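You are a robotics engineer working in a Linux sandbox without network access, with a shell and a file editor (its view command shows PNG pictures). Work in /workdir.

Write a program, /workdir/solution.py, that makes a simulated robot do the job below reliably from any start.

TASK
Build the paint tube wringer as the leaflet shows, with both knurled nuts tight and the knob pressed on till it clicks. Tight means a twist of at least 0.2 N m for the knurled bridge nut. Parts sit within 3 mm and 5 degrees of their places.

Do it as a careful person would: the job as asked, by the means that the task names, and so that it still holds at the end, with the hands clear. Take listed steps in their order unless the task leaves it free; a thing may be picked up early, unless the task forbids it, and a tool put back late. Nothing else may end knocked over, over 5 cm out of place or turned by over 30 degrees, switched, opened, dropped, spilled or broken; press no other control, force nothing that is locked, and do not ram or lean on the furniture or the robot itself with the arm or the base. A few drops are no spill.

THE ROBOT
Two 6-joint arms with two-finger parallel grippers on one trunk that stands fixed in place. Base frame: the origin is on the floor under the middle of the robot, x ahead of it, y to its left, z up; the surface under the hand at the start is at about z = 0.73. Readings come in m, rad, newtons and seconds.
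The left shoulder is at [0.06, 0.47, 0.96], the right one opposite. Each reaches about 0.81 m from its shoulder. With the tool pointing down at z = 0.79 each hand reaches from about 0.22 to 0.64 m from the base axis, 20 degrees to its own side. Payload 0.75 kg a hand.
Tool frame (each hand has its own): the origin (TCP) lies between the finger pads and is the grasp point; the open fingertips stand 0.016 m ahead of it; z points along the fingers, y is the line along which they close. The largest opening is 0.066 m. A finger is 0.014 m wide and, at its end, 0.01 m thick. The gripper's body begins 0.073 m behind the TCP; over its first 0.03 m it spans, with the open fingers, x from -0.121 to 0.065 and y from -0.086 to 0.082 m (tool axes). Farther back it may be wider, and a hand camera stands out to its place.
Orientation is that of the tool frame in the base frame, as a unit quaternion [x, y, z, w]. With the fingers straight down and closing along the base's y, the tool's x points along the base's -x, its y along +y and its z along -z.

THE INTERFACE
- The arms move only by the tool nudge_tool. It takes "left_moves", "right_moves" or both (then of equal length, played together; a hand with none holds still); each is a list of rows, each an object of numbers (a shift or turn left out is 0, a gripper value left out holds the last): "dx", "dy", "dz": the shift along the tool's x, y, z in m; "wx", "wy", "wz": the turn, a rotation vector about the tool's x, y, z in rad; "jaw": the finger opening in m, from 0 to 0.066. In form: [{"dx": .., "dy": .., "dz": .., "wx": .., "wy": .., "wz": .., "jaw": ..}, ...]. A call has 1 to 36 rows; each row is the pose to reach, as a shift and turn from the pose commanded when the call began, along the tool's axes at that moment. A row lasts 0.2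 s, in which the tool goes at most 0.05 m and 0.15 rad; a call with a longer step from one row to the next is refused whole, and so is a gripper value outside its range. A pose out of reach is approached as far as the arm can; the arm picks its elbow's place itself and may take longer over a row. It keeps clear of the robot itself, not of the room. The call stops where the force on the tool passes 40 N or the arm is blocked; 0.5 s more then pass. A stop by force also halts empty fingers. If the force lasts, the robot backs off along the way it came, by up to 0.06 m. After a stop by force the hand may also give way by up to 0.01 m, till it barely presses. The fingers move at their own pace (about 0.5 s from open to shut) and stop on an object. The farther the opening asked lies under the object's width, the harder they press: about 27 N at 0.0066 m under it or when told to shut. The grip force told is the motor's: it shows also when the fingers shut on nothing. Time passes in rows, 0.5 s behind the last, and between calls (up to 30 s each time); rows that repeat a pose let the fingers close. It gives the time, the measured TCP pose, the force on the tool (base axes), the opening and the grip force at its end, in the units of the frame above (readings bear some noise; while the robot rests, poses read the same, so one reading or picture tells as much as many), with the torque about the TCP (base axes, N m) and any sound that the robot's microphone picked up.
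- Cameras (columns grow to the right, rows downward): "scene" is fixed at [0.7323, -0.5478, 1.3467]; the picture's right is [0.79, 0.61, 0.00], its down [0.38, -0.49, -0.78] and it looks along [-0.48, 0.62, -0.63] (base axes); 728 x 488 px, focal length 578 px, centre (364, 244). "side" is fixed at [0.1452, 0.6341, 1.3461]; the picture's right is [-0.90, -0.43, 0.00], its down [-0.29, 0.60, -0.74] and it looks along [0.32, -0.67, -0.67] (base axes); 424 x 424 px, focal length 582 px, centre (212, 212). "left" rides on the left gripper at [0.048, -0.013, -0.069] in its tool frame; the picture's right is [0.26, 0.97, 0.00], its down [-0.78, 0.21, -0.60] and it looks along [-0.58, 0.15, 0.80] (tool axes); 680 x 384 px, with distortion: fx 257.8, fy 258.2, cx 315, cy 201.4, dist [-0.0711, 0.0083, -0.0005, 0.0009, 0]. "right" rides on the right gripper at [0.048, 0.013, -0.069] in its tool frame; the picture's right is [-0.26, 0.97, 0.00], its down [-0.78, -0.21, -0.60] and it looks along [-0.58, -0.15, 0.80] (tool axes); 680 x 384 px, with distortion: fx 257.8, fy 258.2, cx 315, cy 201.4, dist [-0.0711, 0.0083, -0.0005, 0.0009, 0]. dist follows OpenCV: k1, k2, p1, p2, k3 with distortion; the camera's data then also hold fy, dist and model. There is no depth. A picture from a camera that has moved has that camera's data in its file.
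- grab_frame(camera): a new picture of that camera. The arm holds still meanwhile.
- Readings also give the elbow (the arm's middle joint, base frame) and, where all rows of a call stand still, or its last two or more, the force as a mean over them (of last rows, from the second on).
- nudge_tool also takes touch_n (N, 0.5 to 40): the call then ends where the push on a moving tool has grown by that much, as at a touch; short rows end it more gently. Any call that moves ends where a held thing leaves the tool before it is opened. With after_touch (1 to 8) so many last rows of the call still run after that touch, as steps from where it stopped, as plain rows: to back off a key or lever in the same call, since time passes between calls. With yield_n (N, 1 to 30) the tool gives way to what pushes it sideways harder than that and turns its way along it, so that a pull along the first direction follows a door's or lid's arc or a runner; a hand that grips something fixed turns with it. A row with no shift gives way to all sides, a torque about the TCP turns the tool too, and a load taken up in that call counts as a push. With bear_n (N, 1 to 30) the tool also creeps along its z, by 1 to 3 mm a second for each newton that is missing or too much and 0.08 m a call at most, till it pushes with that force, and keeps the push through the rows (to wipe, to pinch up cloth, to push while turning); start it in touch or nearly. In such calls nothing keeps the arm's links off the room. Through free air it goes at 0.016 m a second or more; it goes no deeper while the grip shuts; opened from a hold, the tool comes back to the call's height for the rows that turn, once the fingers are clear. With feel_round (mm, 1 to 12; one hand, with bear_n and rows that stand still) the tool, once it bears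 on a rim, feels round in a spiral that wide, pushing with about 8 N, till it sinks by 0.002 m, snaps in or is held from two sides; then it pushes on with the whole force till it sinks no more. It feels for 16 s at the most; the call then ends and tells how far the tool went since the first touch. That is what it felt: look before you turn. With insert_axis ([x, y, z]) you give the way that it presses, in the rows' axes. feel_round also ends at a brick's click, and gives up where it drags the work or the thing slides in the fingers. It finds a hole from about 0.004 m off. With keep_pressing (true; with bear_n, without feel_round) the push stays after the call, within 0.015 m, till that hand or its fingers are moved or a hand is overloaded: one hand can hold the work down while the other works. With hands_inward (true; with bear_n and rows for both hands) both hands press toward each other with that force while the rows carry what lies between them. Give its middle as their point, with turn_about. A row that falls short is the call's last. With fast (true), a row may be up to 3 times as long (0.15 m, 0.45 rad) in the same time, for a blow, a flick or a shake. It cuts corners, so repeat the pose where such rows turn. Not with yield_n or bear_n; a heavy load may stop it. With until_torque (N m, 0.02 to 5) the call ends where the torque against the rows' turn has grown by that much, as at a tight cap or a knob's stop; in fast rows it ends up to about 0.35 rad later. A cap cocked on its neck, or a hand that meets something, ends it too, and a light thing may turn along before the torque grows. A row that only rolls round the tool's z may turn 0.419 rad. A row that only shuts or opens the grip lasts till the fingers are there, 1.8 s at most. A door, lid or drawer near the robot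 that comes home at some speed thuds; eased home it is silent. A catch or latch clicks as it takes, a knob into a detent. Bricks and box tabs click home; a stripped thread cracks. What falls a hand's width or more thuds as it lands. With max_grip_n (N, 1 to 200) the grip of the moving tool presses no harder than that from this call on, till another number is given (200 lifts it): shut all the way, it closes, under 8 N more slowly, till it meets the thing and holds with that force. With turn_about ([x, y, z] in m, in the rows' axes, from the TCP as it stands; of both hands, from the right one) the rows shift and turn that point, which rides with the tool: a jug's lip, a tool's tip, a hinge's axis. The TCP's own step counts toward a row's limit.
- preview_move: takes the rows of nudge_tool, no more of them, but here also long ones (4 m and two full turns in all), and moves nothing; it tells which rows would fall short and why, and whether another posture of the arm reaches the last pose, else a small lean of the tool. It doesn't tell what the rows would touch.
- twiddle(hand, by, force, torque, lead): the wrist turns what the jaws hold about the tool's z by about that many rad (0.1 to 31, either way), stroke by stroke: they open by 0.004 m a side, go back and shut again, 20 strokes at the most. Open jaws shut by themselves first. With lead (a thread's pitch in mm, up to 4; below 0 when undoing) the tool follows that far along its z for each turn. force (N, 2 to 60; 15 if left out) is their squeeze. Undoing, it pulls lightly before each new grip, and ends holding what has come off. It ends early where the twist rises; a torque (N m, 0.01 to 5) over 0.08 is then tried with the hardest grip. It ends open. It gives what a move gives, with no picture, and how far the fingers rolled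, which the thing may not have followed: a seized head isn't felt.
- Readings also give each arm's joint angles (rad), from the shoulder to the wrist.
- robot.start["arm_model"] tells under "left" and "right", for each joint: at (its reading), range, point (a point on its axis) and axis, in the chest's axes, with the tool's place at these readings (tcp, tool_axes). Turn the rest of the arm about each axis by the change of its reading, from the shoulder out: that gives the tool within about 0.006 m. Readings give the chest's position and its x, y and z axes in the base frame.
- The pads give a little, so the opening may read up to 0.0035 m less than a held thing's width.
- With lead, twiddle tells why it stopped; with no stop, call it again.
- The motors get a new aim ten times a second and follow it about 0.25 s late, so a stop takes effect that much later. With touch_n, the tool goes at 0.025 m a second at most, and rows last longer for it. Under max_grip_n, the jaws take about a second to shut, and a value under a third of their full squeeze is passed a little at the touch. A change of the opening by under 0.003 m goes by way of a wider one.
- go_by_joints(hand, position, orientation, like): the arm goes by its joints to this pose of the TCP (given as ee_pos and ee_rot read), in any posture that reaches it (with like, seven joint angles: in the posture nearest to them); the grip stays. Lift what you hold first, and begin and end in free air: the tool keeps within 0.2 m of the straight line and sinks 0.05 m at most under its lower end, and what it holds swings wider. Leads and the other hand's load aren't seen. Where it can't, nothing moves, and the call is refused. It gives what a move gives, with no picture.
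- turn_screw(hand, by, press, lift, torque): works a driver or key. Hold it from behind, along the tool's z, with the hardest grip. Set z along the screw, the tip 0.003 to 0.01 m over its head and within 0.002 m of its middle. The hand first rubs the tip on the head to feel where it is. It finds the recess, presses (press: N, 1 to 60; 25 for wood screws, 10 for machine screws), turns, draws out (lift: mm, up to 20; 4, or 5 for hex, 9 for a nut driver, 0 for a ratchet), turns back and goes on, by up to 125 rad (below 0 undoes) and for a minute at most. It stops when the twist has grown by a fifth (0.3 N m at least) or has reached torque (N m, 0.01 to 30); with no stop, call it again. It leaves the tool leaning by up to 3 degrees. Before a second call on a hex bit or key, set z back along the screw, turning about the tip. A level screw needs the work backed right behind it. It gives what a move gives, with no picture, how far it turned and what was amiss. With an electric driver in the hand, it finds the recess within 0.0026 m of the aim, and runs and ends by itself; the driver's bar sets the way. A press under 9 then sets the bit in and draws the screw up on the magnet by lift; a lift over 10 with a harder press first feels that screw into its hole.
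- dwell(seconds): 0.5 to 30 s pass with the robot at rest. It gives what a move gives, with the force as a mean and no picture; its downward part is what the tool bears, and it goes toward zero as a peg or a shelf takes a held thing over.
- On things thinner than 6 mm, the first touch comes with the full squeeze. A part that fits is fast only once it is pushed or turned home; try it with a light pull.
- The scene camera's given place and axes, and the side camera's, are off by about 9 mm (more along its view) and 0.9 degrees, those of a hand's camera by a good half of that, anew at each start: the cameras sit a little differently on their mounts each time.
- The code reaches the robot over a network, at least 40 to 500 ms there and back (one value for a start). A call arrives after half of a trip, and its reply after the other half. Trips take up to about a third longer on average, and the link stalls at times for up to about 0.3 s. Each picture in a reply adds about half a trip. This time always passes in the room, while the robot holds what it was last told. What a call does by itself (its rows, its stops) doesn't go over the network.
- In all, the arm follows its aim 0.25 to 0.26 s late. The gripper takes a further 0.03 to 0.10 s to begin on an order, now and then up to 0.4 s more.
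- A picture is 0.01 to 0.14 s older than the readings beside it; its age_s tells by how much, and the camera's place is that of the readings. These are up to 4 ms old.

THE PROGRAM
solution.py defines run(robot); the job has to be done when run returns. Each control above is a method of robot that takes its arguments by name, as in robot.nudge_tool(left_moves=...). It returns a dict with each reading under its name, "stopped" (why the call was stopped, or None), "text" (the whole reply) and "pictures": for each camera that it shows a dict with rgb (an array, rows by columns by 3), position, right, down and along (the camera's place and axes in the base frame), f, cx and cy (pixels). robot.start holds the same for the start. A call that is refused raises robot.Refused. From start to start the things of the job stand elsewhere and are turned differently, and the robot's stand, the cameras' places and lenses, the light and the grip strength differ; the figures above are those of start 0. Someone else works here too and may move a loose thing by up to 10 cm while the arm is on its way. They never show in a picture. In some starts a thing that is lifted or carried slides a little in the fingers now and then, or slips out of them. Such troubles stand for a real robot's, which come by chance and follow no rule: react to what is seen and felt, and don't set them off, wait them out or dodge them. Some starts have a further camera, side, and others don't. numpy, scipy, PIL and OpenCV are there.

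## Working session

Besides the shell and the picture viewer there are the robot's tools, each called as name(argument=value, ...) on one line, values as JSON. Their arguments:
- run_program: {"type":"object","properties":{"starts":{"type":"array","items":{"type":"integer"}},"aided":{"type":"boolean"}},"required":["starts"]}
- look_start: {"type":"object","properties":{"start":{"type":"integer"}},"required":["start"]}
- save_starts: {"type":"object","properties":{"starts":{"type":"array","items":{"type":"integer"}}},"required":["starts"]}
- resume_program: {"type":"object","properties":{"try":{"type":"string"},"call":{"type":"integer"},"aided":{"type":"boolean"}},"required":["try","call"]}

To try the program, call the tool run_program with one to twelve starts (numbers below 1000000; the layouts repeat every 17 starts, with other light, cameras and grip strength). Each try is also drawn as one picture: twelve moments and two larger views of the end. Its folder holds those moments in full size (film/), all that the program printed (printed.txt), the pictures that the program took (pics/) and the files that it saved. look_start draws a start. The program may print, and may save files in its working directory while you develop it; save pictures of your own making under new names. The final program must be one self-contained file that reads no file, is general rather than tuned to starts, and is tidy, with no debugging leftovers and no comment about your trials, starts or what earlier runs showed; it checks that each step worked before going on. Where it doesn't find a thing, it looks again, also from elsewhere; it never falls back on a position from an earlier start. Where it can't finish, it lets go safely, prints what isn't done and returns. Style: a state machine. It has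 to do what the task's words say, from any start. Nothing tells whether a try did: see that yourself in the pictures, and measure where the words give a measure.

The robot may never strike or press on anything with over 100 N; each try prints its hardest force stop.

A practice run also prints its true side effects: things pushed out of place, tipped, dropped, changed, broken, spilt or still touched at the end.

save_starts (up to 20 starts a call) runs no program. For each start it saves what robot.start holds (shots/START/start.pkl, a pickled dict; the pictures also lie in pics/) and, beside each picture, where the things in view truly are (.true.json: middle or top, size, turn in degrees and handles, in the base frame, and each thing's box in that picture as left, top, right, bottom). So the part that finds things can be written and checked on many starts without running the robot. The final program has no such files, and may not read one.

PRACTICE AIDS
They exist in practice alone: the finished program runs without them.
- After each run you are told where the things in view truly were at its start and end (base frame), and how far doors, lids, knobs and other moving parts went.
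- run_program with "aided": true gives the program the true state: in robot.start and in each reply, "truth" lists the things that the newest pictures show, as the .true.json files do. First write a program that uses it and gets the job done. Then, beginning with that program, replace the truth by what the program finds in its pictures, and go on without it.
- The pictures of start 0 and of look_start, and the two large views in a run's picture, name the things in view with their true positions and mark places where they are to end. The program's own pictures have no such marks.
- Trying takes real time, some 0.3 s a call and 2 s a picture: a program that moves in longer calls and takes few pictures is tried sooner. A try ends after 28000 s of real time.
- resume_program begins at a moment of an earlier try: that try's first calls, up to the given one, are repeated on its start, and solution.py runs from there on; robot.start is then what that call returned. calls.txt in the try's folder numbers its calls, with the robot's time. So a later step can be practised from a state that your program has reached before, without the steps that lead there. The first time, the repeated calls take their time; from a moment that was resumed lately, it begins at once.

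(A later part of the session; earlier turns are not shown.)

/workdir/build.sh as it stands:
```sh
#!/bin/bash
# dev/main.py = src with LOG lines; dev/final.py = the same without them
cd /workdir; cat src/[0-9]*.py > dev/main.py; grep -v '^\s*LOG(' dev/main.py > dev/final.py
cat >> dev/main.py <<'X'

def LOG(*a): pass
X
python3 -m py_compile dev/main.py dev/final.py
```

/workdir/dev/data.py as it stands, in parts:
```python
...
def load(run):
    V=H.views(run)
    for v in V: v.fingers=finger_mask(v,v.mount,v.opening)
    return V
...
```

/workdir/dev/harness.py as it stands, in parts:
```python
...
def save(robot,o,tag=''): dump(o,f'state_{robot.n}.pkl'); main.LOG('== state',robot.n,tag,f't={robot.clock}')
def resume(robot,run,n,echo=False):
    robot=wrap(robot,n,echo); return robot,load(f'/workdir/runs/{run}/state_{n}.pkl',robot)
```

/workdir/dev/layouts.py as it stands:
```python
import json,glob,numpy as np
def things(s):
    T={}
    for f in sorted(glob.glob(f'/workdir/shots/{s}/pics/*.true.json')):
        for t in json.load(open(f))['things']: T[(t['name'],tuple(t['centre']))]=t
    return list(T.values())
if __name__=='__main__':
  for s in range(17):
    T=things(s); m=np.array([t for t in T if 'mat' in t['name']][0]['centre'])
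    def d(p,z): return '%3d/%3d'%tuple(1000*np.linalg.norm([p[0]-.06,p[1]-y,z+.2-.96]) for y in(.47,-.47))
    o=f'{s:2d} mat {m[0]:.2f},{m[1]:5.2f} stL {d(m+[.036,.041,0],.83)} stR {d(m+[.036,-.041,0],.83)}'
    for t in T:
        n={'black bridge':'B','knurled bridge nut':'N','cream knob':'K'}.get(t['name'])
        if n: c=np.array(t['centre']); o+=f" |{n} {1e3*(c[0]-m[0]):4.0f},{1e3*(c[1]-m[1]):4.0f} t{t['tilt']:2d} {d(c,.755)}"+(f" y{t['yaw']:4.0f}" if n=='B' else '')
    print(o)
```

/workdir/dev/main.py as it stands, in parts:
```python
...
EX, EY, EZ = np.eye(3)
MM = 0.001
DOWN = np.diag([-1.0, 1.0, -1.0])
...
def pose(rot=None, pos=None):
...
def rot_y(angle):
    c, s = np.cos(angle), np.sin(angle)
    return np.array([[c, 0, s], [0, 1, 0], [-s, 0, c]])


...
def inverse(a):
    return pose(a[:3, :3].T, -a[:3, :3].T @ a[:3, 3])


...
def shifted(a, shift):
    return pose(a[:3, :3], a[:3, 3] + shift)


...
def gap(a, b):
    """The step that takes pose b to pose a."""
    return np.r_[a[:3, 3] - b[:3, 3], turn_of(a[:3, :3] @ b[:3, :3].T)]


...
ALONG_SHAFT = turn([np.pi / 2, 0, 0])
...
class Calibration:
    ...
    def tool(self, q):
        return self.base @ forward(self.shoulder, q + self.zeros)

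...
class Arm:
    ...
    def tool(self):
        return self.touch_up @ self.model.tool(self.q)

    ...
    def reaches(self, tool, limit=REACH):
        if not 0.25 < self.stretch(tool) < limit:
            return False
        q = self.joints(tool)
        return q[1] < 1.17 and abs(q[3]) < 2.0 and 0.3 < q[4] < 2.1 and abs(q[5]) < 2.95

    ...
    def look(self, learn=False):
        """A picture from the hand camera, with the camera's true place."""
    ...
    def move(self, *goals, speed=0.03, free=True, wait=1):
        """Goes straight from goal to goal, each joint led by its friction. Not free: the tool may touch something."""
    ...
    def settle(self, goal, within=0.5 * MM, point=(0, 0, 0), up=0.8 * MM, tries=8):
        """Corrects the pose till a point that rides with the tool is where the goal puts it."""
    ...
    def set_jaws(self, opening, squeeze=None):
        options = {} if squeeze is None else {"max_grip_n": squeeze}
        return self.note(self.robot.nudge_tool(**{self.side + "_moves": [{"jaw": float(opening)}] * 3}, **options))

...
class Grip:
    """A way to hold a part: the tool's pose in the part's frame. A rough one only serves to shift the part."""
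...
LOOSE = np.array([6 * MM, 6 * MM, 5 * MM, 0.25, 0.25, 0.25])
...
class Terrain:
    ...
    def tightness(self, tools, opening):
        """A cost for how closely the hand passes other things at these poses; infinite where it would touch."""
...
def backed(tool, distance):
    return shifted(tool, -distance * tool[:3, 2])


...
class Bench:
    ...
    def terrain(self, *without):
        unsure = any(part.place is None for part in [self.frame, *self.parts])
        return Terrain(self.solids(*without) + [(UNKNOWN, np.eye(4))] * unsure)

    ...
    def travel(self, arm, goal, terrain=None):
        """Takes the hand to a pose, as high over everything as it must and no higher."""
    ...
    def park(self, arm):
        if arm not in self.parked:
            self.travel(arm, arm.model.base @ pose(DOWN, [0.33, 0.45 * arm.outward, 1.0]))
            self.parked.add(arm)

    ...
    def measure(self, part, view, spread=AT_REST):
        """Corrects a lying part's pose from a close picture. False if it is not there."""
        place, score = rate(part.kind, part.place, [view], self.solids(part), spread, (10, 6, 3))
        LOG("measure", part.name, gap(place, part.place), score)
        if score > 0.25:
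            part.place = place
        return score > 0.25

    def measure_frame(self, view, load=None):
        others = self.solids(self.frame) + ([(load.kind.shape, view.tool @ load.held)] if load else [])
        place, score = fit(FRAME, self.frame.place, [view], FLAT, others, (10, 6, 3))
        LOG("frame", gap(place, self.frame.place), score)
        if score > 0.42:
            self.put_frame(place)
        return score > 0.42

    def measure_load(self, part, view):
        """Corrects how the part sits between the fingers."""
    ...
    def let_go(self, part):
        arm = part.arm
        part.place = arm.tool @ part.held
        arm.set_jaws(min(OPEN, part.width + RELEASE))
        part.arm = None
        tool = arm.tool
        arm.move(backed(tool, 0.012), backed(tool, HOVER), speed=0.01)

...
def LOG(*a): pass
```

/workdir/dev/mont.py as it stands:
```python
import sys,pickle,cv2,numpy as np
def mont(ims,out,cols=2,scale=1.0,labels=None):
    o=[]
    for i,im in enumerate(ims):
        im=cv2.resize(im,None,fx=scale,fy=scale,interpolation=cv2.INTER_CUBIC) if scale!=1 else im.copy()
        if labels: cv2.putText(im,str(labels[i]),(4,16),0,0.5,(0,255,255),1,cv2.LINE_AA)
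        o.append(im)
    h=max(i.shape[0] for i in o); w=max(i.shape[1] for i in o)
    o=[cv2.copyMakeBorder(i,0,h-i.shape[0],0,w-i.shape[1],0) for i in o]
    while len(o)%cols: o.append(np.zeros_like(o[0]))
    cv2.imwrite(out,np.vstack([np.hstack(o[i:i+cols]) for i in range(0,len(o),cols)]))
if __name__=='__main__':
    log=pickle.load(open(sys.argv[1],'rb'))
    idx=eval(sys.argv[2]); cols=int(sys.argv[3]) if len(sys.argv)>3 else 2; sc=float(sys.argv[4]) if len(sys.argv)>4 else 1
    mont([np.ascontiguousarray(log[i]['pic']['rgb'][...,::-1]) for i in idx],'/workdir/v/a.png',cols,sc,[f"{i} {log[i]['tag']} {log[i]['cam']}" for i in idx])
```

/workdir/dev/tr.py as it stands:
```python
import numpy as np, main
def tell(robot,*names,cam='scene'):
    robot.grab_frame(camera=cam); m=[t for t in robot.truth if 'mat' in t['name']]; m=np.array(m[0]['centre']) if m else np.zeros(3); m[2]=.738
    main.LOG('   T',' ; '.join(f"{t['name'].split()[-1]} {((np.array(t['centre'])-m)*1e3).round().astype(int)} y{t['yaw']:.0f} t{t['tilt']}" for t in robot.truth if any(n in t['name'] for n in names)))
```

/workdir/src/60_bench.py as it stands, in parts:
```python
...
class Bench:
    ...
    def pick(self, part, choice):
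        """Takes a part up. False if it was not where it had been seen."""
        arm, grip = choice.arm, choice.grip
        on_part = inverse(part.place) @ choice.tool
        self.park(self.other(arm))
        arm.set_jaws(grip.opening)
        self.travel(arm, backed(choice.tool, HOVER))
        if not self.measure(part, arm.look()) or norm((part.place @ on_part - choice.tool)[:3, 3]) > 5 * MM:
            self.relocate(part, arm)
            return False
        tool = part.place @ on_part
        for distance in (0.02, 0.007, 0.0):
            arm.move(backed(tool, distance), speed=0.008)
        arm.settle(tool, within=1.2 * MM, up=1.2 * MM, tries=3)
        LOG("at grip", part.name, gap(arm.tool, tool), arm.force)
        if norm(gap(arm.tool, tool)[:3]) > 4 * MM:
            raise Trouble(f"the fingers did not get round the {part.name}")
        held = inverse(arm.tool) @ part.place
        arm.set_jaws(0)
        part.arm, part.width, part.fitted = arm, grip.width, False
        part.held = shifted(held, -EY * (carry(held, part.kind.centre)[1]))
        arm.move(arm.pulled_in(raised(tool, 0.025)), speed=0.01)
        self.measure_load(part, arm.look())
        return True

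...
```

resume_program(try="023_start5", call=253, aided=true)

```text
start 5: the program crashed; ended at 527 s after 17 calls; force stops 0; side effects: wr knob is still touched; picture: runs/024_start5/film.png
truly, at the start (base frame, m): steel drive roller middle [0.28, 0.293, 0.753], turned 0.0 degrees; brass roller middle [0.38, 0.305, 0.753], turned 0.0 degrees; black bridge middle [0.373, -0.01, 0.747], turned -79.0 degrees; knurled bridge nut middle [0.476, -0.028, 0.745], turned 47.0 degrees; knurled bridge nut middle [0.278, -0.016, 0.745], turned -6.0 degrees; cream knob middle [0.298, -0.143, 0.744], turned -23.0 degrees; wringer frame middle [0.343, 0.13, 0.784], turned -90.0 degrees; wringer work mat middle [0.34, 0.13, 0.743], turned -90.0 degrees; wringer leaflet middle [0.652, 0.098, 0.863], turned -96.0 degrees
truly, at the end (base frame, m): steel drive roller middle [0.36, 0.118, 0.776], turned 0.0 degrees; brass roller middle [0.36, 0.13, 0.797], turned 0.0 degrees; black bridge middle [0.367, 0.131, 0.812], turned -90.0 degrees; knurled bridge nut middle [0.476, -0.028, 0.745], turned 47.0 degrees; knurled bridge nut middle [0.377, 0.171, 0.828], turned 128.0 degrees; cream knob middle [0.36, 0.031, 0.835], turned 176.0 degrees; wringer frame middle [0.342, 0.13, 0.784], turned -90.0 degrees; wringer work mat middle [0.34, 0.13, 0.743], turned -90.0 degrees; wringer leaflet middle [0.652, 0.098, 0.863], turned -96.0 degrees
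Traceback (most recent call last):
  File "solution.py", line 13, in run
    b.travel(arm,at(-0.02)); v=arm.look(); b.measure_load(part,v); b.measure_frame(v,part)
    ~~~~~~~~^^^^^^^^^^^^^^^
  File "/workdir/dev/main.py", line 1237, in travel
    raise Trouble(f"the {arm.side} arm was stopped on its way")
main.Trouble: the right arm was stopped on its way
```

```bash
cd /workdir && cat runs/024_start5/log.txt; tail -3 runs/023_start5/calls.txt
```

```text
256 plan knob 1.12 right <-41.3,-272.6,18.1 y-130 t4> <20.1,-74.4,46.5 y-90 t55> None
260 measure knob [0.4 0.6 -0.7|-0.2 0.2 -1.1] 0.541
263 at grip knob [0.4 0.6 -0.1|-0.0 -0.2 0.4] [-1.2 -1.6 1.1]
266 load knob [1.3 0.4 0.6|-0.4 0.3 0.2] 0.411 0.0365
266 held <-2.4,0.4,21.7 y-89 t35> right <20.0,-55.0,38.0 y38 t90>
267    T knob [ -43 -274   33] y-21 t39
270 !! right hand out of reach, approached as far as the arm can: row 7 (row 7: the arm would meet the robot's body; short by 0.019 m and 0.0 rad)
251 484.7 s nudge_tool
252 484.9 s grab_frame
253 485.3 s grab_frame
```

```bash
cd /workdir && tail -4 runs/024_start5/replies.txt | cut -c1-900; python3 - <<'E'
import sys; sys.path.insert(0,'/workdir/dev')
from data import *
import pickle
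st=pickle.load(open('/workdir/shots/0/start.pkl','rb')); print(st['arm_model']['right']['range'], st['arm_model']['right'].keys())
V=load('024_start5'); mont([cv2.imread('/workdir/runs/024_start5/film.png')[600:,:640]]+[np.ascontiguousarray(v.rgb[...,::-1]) for v in V[-1:]],'/workdir/v/a.png',2)
E
```

```text
267 grab_frame {'camera': 'scene'} taken
268 nudge_tool {'right_moves': 36} clock: 516.7 | right_ee_pos: [0.32, -0.063, 0.88] | right_contact_force: [0.0, -0.4, 0.8] | right_ft_torque: [-0.05, -0.06, -0.02] | right_gripper_width: 0.0365 | right_gripper_force: 27.2 | right_joint angles: [1.021, 0.251, 0.0, 2.101, -0.986, 0.054, 0.675] | right joints allow a turn about the tool's z of: [2.443, -4.189]
269 nudge_tool {'right_moves': 36} clock: 524.6 | right_ee_pos: [0.3438, 0.0207, 0.8751] | right_contact_force: [-1.0, -1.8, 1.8] | right_ft_torque: [-0.08, 0.01, -0.03] | right_gripper_width: 0.0365 | right_gripper_force: 27.4 | right_joint angles: [1.087, 0.691, 0.0, 1.998, -3.007, 1.079, 1.499] | right joints allow a turn about the tool's z of: [1.396, -4.538]
270 nudge_tool {'right_moves': 13} clock: 526.8 | right_ee_pos: [0.3453, 0.0246, 0.832] | right_contact_force: [0.0, -1.3, 2.3] | right_ft_torque: [-0.08, 0.04, 0.0] | right_gripper_width: 0.0365 | right_gripper_force: 26.9 | right_joint angles: [1.091, 0.846, 0.0, 1.927, -3.009, 1.192, 1.546] | right hand out of reach, approached as far as the arm can: row 7 (row 7: the arm would meet the robot's body; short by 0.019 m and 0.0 rad) | right joints allow a turn about the tool's z of: [1.396, 0.0]
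[[-3.05433, 3.05433], [-1.81514, 1.22173], [0.0, 0.0], [0.03491, 3.10669], [-3.05433, 3.05433], [-1.8326, 2.19911], [-3.05433, 3.05433]] dict_keys(['at', 'range', 'point', 'axis', 'slides', 'tcp', 'tool_axes'])
```

View /workdir/v/a.png

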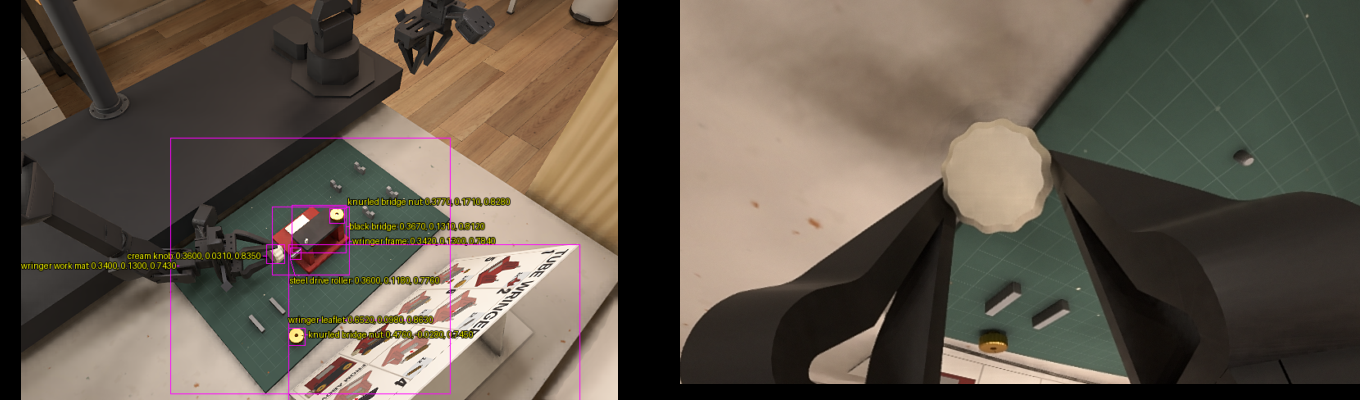

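```bash
cd /workdir && python3 - <<'E'
p='/workdir/src/60_bench.py'; s=open(p).read()
s=s.replace('''        on_part = inverse(part.place) @ choice.tool
''','''        part.place = choice.tool @ inverse(grip.tool)
''').replace("part.place @ on_part","part.place @ grip.tool")
open(p,'w').write(s)
E
./build.sh
```

```text
(no output)
```

resume_program(try="023_start5", call=253, aided=true)

```text
start 5: the program ran to its end; ended at 563 s after 50 calls; force stops 1, the hardest at 40 N; side effects: wr frame is still touched; wr knob is still touched; picture: runs/025_start5/film.png
truly, at the start (base frame, m): steel drive roller middle [0.28, 0.293, 0.753], turned 0.0 degrees; brass roller middle [0.38, 0.305, 0.753], turned 0.0 degrees; black bridge middle [0.373, -0.01, 0.747], turned -79.0 degrees; knurled bridge nut middle [0.476, -0.028, 0.745], turned 47.0 degrees; knurled bridge nut middle [0.278, -0.016, 0.745], turned -6.0 degrees; cream knob middle [0.298, -0.143, 0.744], turned -23.0 degrees; wringer frame middle [0.343, 0.13, 0.784], turned -90.0 degrees; wringer work mat middle [0.34, 0.13, 0.743], turned -90.0 degrees; wringer leaflet middle [0.652, 0.098, 0.863], turned -96.0 degrees
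truly, at the end (base frame, m): steel drive roller middle [0.378, 0.143, 0.776], turned 3.0 degrees; brass roller middle [0.377, 0.154, 0.797], turned 3.0 degrees; black bridge middle [0.385, 0.155, 0.812], turned -87.0 degrees; knurled bridge nut middle [0.491, -0.008, 0.745], turned 48.0 degrees; knurled bridge nut middle [0.392, 0.195, 0.828], turned 131.0 degrees; cream knob middle [0.381, 0.089, 0.776], turned 3.0 degrees; wringer frame middle [0.36, 0.153, 0.784], turned -87.0 degrees; wringer work mat middle [0.354, 0.148, 0.743], turned -89.0 degrees; wringer leaflet middle [0.652, 0.098, 0.863], turned -96.0 degrees
```

```bash
cd /workdir && cat runs/025_start5/log.txt
```

```text
256 plan knob 1.12 right <-41.3,-272.6,18.1 y-130 t4> <20.1,-74.4,46.5 y-90 t55> None
260 measure knob [0.4 0.6 -0.7|-0.3 0.1 -1.2] 0.539
263 at grip knob [-0.6 0.2 0.5|-0.1 -0.1 0.2] [0.1 -0.5 1.6]
266 load knob [1.3 0.5 0.3|-0.4 0.5 0.2] 0.408 0.0364
266 held <-3.5,0.5,22.1 y-179 t35> right <20.0,-55.0,38.0 y38 t90>
267    T knob [ -42 -272   33] y-23 t39
270 load knob [-0.3 0.2 -0.2|-0.1 -1.3 0.1] 0.5 0.0364
270 frame [-0.7 0.5 -0.0|0.0 0.0 0.8] 0.648
270 [-6.12e-17 -1 0 -0.707 4.33e-17 -0.707 0.707 -4.33e-17 -0.707]
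270 brace True inf
276 left [-0.5 1.2 -0.3|0.1 0.1 0.2] [-1.9 1.5 1.8]
279 load knob [0.2 -0.0 -0.2|0.2 0.1 0.0] 0.525 0.0364
279 frame [0.1 -0.7 -0.0|0.0 0.0 -0.2] 0.619
281 settled [-0.4 -2.9 -0.4|-0.3 -0.0 0.3]
281 == state 281  t=540.2
282 push 2 [0.4 2.0 -0.6|-0.3 0.1 0.1] [-1.3 -2.3 0.9] 0.0364 L [-0.0566 1.31 -0.29] [-0.8 0.8 1.5]
283 load knob [-0.0 -0.0 -0.0|0.1 -0.0 -0.0] 0.527 0.0364
283 frame [-0.0 -0.4 -0.0|0.0 0.0 0.1] 0.596
284    T knob [ 21 -77  38] y1 t90 ; frame [ 2  0 46] y-90 t0
285 push 6 [0.2 5.4 -1.0|-0.2 -0.0 -0.0] [-2 -2.6 1.1] 0.0364 L [0.244 1.6 -0.295] [-1.1 0.7 1.1]
286 push 10 [0.0 9.2 -0.8|-0.2 -0.0 0.1] [-2.3 -4.7 1.3] 0.0364 L [0.245 1.5 -0.295] [-1.5 0.2 0.8]
287 push 14 [0.1 12.7 -0.8|-0.2 0.0 0.1] [-1.3 -3.7 1.7] 0.0364 L [0.352 1.41 -0.384] [-1 0.7 1.3]
288 load knob [0.1 -0.1 -0.0|0.4 0.2 -0.0] 0.545 0.0364
288 frame [0.1 0.9 0.0|0.0 0.0 -0.0] 0.591
289    T knob [ 21 -66  38] y1 t90 ; frame [ 2  0 46] y-90 t0
290 !! heard: snap
290 push 18 [0.4 14.3 -0.9|-0.4 -0.1 0.0] [-6 -12.6 7.6] 0.0364 L [0.356 0.166 -0.687] [-0.8 1 1.1]
291 push 22 [1.3 15.7 -1.5|-0.4 0.0 0.3] [-8.9 -20.7 11.8] 0.0364 L [1.06 0.763 -0.978] [-1 3 1.3]
292 push 26 [2.3 18.4 -2.0|-0.4 0.2 0.4] [-9.8 -20.4 11.3] 0.0364 L [1.95 2.36 -1.06] [-1 3.6 1.7]
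293 load knob [0.4 0.1 -1.9|0.1 0.9 0.1] 0.528 0.0364
293 frame [0.6 0.6 0.0|0.0 0.0 0.4] 0.572
294    T knob [ 22 -64  38] y1 t90 ; frame [ 3  1 46] y-89 t0
295 push 30 [2.1 21.1 -3.2|-0.7 0.2 0.3] [-9.3 -19.3 11] 0.0364 L [4.11 4.85 -2.01] [-0.6 4 1.4]
296 push 34 [2.7 24.1 -4.5|-0.8 0.4 0.3] [-9.3 -19.1 8.1] 0.0364 L [4.4 5.25 -2.2] [-0.1 4.8 0.4]
297 push 38 [4.0 26.0 -4.9|-0.9 0.4 0.2] [-11.8 -25.3 11] 0.0362 L [5.3 6.65 -2.28] [-0.7 6.5 0.8]
298 load knob [1.7 0.2 -3.8|-0.1 6.5 0.1] 0.388 0.0362
298 frame [1.1 1.5 0.0|-0.0 0.0 0.5] 0.562
299    T knob [ 23 -62  38] y2 t90 ; frame [ 3  2 46] y-88 t0
300 !! stops so far: 1, the hardest at 40 N stopped in row 16 (right hand): the force on the tool passed its limit at 40 N (the readings are from after the stop); the commanded pose is now the measured one
300 push 42 [7.4 25.6 -3.3|-1.8 0.7 -0.2] [-3 -5.5 3.5] 0.0363 L [10.1 12.6 -3.86] [0.1 0.2 0.4]
301 !! stops so far: 1, the hardest at 40 N
301 push 46 [13.1 33.2 -2.4|-1.1 -1.0 -0.3] [-7.3 -20.6 3.2] 0.0363 L [15.1 20.8 -4.95] [0.7 4.9 0.1]
302 load knob [0.6 -0.2 -4.4|0.2 -0.0 -0.1] 0.505 0.0363
302 frame [-0.9 2.5 -0.0|-0.0 0.0 -1.4] 0.199
303    T roller [24 -5 38] y3 t90 ; knob [ 27 -59  38] y3 t90 ; frame [ 6  5 46] y-87 t0
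303 == state 303  t=561.8
```

```bash
cd /workdir
cat > solution.py <<'E'
import sys; sys.path.insert(0,'/workdir/dev')
from main import *
import main,harness as H
from tr import tell
def run(robot):
    robot,(b,seat)=H.resume(robot,'025_start5',281); LOG=main.LOG; L,R=b.arms; part=b.parts[5]; arm=R
    at=lambda d:shifted(b.frame.place@seat,EY*d)@inverse(part.held)
    err=lambda:gap(arm.tool@part.held,b.frame.place@seat)[:3]*1e3
    L.move(backed(L.tool,0.05)); b.park(L)
    for d in [0.002,0.007,0.011]+list(np.arange(0.012,0.03,0.0007)):
        arm.move(at(d),speed=0.004,free=False,wait=3); LOG('push',d*1e3,err(),arm.force)
        if 'snap' in arm.reply['text']: break
    v=arm.look(); b.measure_load(part,v); b.measure_frame(v,part); tell(robot,'knob','frame','drive')
    for d in (0.012,0.009,0.006,0.003): arm.move(at(d),speed=0.004,free=False,wait=3); LOG('pull',d*1e3,err(),arm.force)
    arm.move(at(0.013),speed=0.004,free=False)
    b.let_go(part); part.fitted=True; part.place=b.frame.place@pose(ALONG_SHAFT,[.02,-.0535,.038]); v=arm.look(); b.measure_frame(v); b.measure(part,v); tell(robot,'knob','frame','drive'); b.park(arm)
    H.save(robot,b)
    # drag by the ramp
    arm=L; rot=DOWN@rot_y(-0.15)
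    g=Grip(rot,(-35,0,17),15.3,50.6,60,0); G=b.frame.place@g.tool; LOG('tight',b.terrain().tightness([G,backed(G,.02)],.06),arm.reaches(G))
    arm.set_jaws(0.06); b.travel(arm,backed(G,0.045)); b.measure_frame(arm.look()); G=b.frame.place@g.tool
    for d in (0.02,0.007,0): arm.move(backed(G,d),speed=0.008)
    arm.settle(G,1.2*MM,up=0.8*MM,tries=3); LOG('at',gap(arm.tool,G),arm.force); arm.set_jaws(0); LOG('open',arm.opening); arm.look()
    for s in ([-.01,0,0],[-.02,0,0],[-.03,0.01,0],[-.03,0.03,0],[0,0,0.002]):
        arm.move(shifted(G,s),speed=0.005,free=False); LOG('drag',gap(arm.tool,shifted(G,s)),arm.force,arm.opening); tell(robot,'frame'); LOG([t['centre'] for t in robot.truth if 'mat' in t['name']])
    arm.set_jaws(0.06); arm.move(backed(arm.tool,0.05)); b.measure_frame(arm.look()); tell(robot,'frame')
E
```

```text
(no output)
```

resume_program(try="025_start5", call=281, aided=true)

```text
start 5: the program ran to its end; ended at 622 s after 50 calls; force stops 0; side effects: none; picture: runs/026_start5/film.png
truly, at the start (base frame, m): steel drive roller middle [0.28, 0.293, 0.753], turned 0.0 degrees; brass roller middle [0.38, 0.305, 0.753], turned 0.0 degrees; black bridge middle [0.373, -0.01, 0.747], turned -79.0 degrees; knurled bridge nut middle [0.476, -0.028, 0.745], turned 47.0 degrees; knurled bridge nut middle [0.278, -0.016, 0.745], turned -6.0 degrees; cream knob middle [0.298, -0.143, 0.744], turned -23.0 degrees; wringer frame middle [0.343, 0.13, 0.784], turned -90.0 degrees; wringer work mat middle [0.34, 0.13, 0.743], turned -90.0 degrees; wringer leaflet middle [0.652, 0.098, 0.863], turned -96.0 degrees
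truly, at the end (base frame, m): steel drive roller middle [0.35, 0.123, 0.776], turned -1.0 degrees; brass roller middle [0.351, 0.134, 0.797], turned -1.0 degrees; black bridge middle [0.358, 0.136, 0.812], turned -91.0 degrees; knurled bridge nut middle [0.475, -0.028, 0.745], turned 47.0 degrees; knurled bridge nut middle [0.368, 0.175, 0.828], turned 127.0 degrees; cream knob middle [0.349, 0.068, 0.776], turned -2.0 degrees; wringer frame middle [0.333, 0.136, 0.784], turned -91.0 degrees; wringer work mat middle [0.339, 0.13, 0.743], turned -90.0 degrees; wringer leaflet middle [0.652, 0.098, 0.863], turned -96.0 degrees
```

```bash
cd /workdir && cat runs/026_start5/log.txt
```

```text
284 push 2 [0.27 1.32 -0.747] [-1.95 -2.73 1.53]
285 push 7 [-0.0422 6.23 -0.8] [-1.95 -2.69 1.48]
286 push 11 [-0.147 10.2 -0.749] [-1.84 -3.2 1.29]
287 push 12 [-0.256 11.4 -0.87] [-1.84 -2.83 1.51]
288 push 12.7 [-0.196 11.6 -0.812] [-1.57 -2.56 1.14]
289 push 13.4 [0.33 12.5 -0.886] [-2.9 -4.02 2.59]
290 push 14.1 [0.404 12.7 -0.857] [-2.1 -3.78 2.68]
291 push 14.8 [0.357 13.5 -0.716] [-2.57 -4.43 2.67]
292 push 15.5 [0.332 13.5 -0.838] [-2.62 -4.92 2.7]
293 !! heard: snap
293 push 16.2 [0.447 14.5 -0.479] [-3.57 -6.6 3.43]
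294 load knob [0.2 -0.1 -0.1|0.3 0.2 0.0] 0.538 0.0363
294 frame [0.2 0.5 0.0|0.0 0.0 -0.1] 0.593
295    T roller [ 20 -10  38] y1 t90 ; knob [ 21 -64  38] y1 t90 ; frame [ 2  0 46] y-90 t0
296 pull 12 [0.162 12.8 -0.0927] [1.8 3.13 -2.13]
297 !! heard: pop
297 pull 9 [0.518 9.48 -0.294] [2.25 4.25 -3.04]
298 pull 6 [0.805 6.38 -0.4] [2.09 3.08 -2.56]
299 pull 3 [0.664 3.32 -0.225] [2.01 3.38 -2.59]
303 frame [0.2 -0.4 -0.0|0.0 0.0 -0.4] 0.688
303 measure knob [0.5 -1.1 -0.6|0.2 -0.1 0.4] 0.488
304    T roller [ 20 -11  38] y1 t90 ; knob [ 21 -67  38] y0 t91 ; frame [ 2  0 46] y-90 t0
306 == state 306  t=590.6
306 tight inf True
309 frame [-0.2 0.3 -0.0|0.0 -0.0 -0.0] 0.605
315 at [1.3 -0.8 0.8|-0.2 -0.4 -0.3] [0.7 -0.9 11.5]
316 open 0.052
318 drag [10.7 0.4 1.3|-0.5 -0.8 0.1] [8.5 -6 -0.1] 0.052
319    T frame [ 2  0 46] y-90 t0
319 [[0.34, 0.13, 0.743]]
320 drag [14.9 1.1 1.7|-0.8 -1.0 0.4] [11.3 -6 -4.5] 0.052
321    T frame [ 0  1 46] y-90 t0
321 [[0.34, 0.13, 0.743]]
322 drag [10.9 -4.7 2.9|-1.2 -1.1 -0.3] [10 -7.8 -2.8] 0.052
323    T frame [-6  5 46] y-90 t0
323 [[0.339, 0.13, 0.743]]
324 !! stopped in row 5 (left hand): the held thing left the tool; the commanded pose is now the measured one
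324 drag [0.8 -9.4 4.4|-0.9 -0.3 -0.1] [-1.4 2.3 0.8] 0
325    T frame [-6  6 46] y-91 t0
325 [[0.339, 0.13, 0.743]]
326 drag [-0.1 -8.3 4.1|-1.0 -0.6 -0.2] [-2.1 1.7 0.9] 0
327    T frame [-6  6 46] y-91 t0
327 [[0.339, 0.13, 0.743]]
330 frame [-2.0 4.1 -0.0|-0.0 -0.0 -2.4] 0.382
331    T frame [-6  6 46] y-91 t0
```

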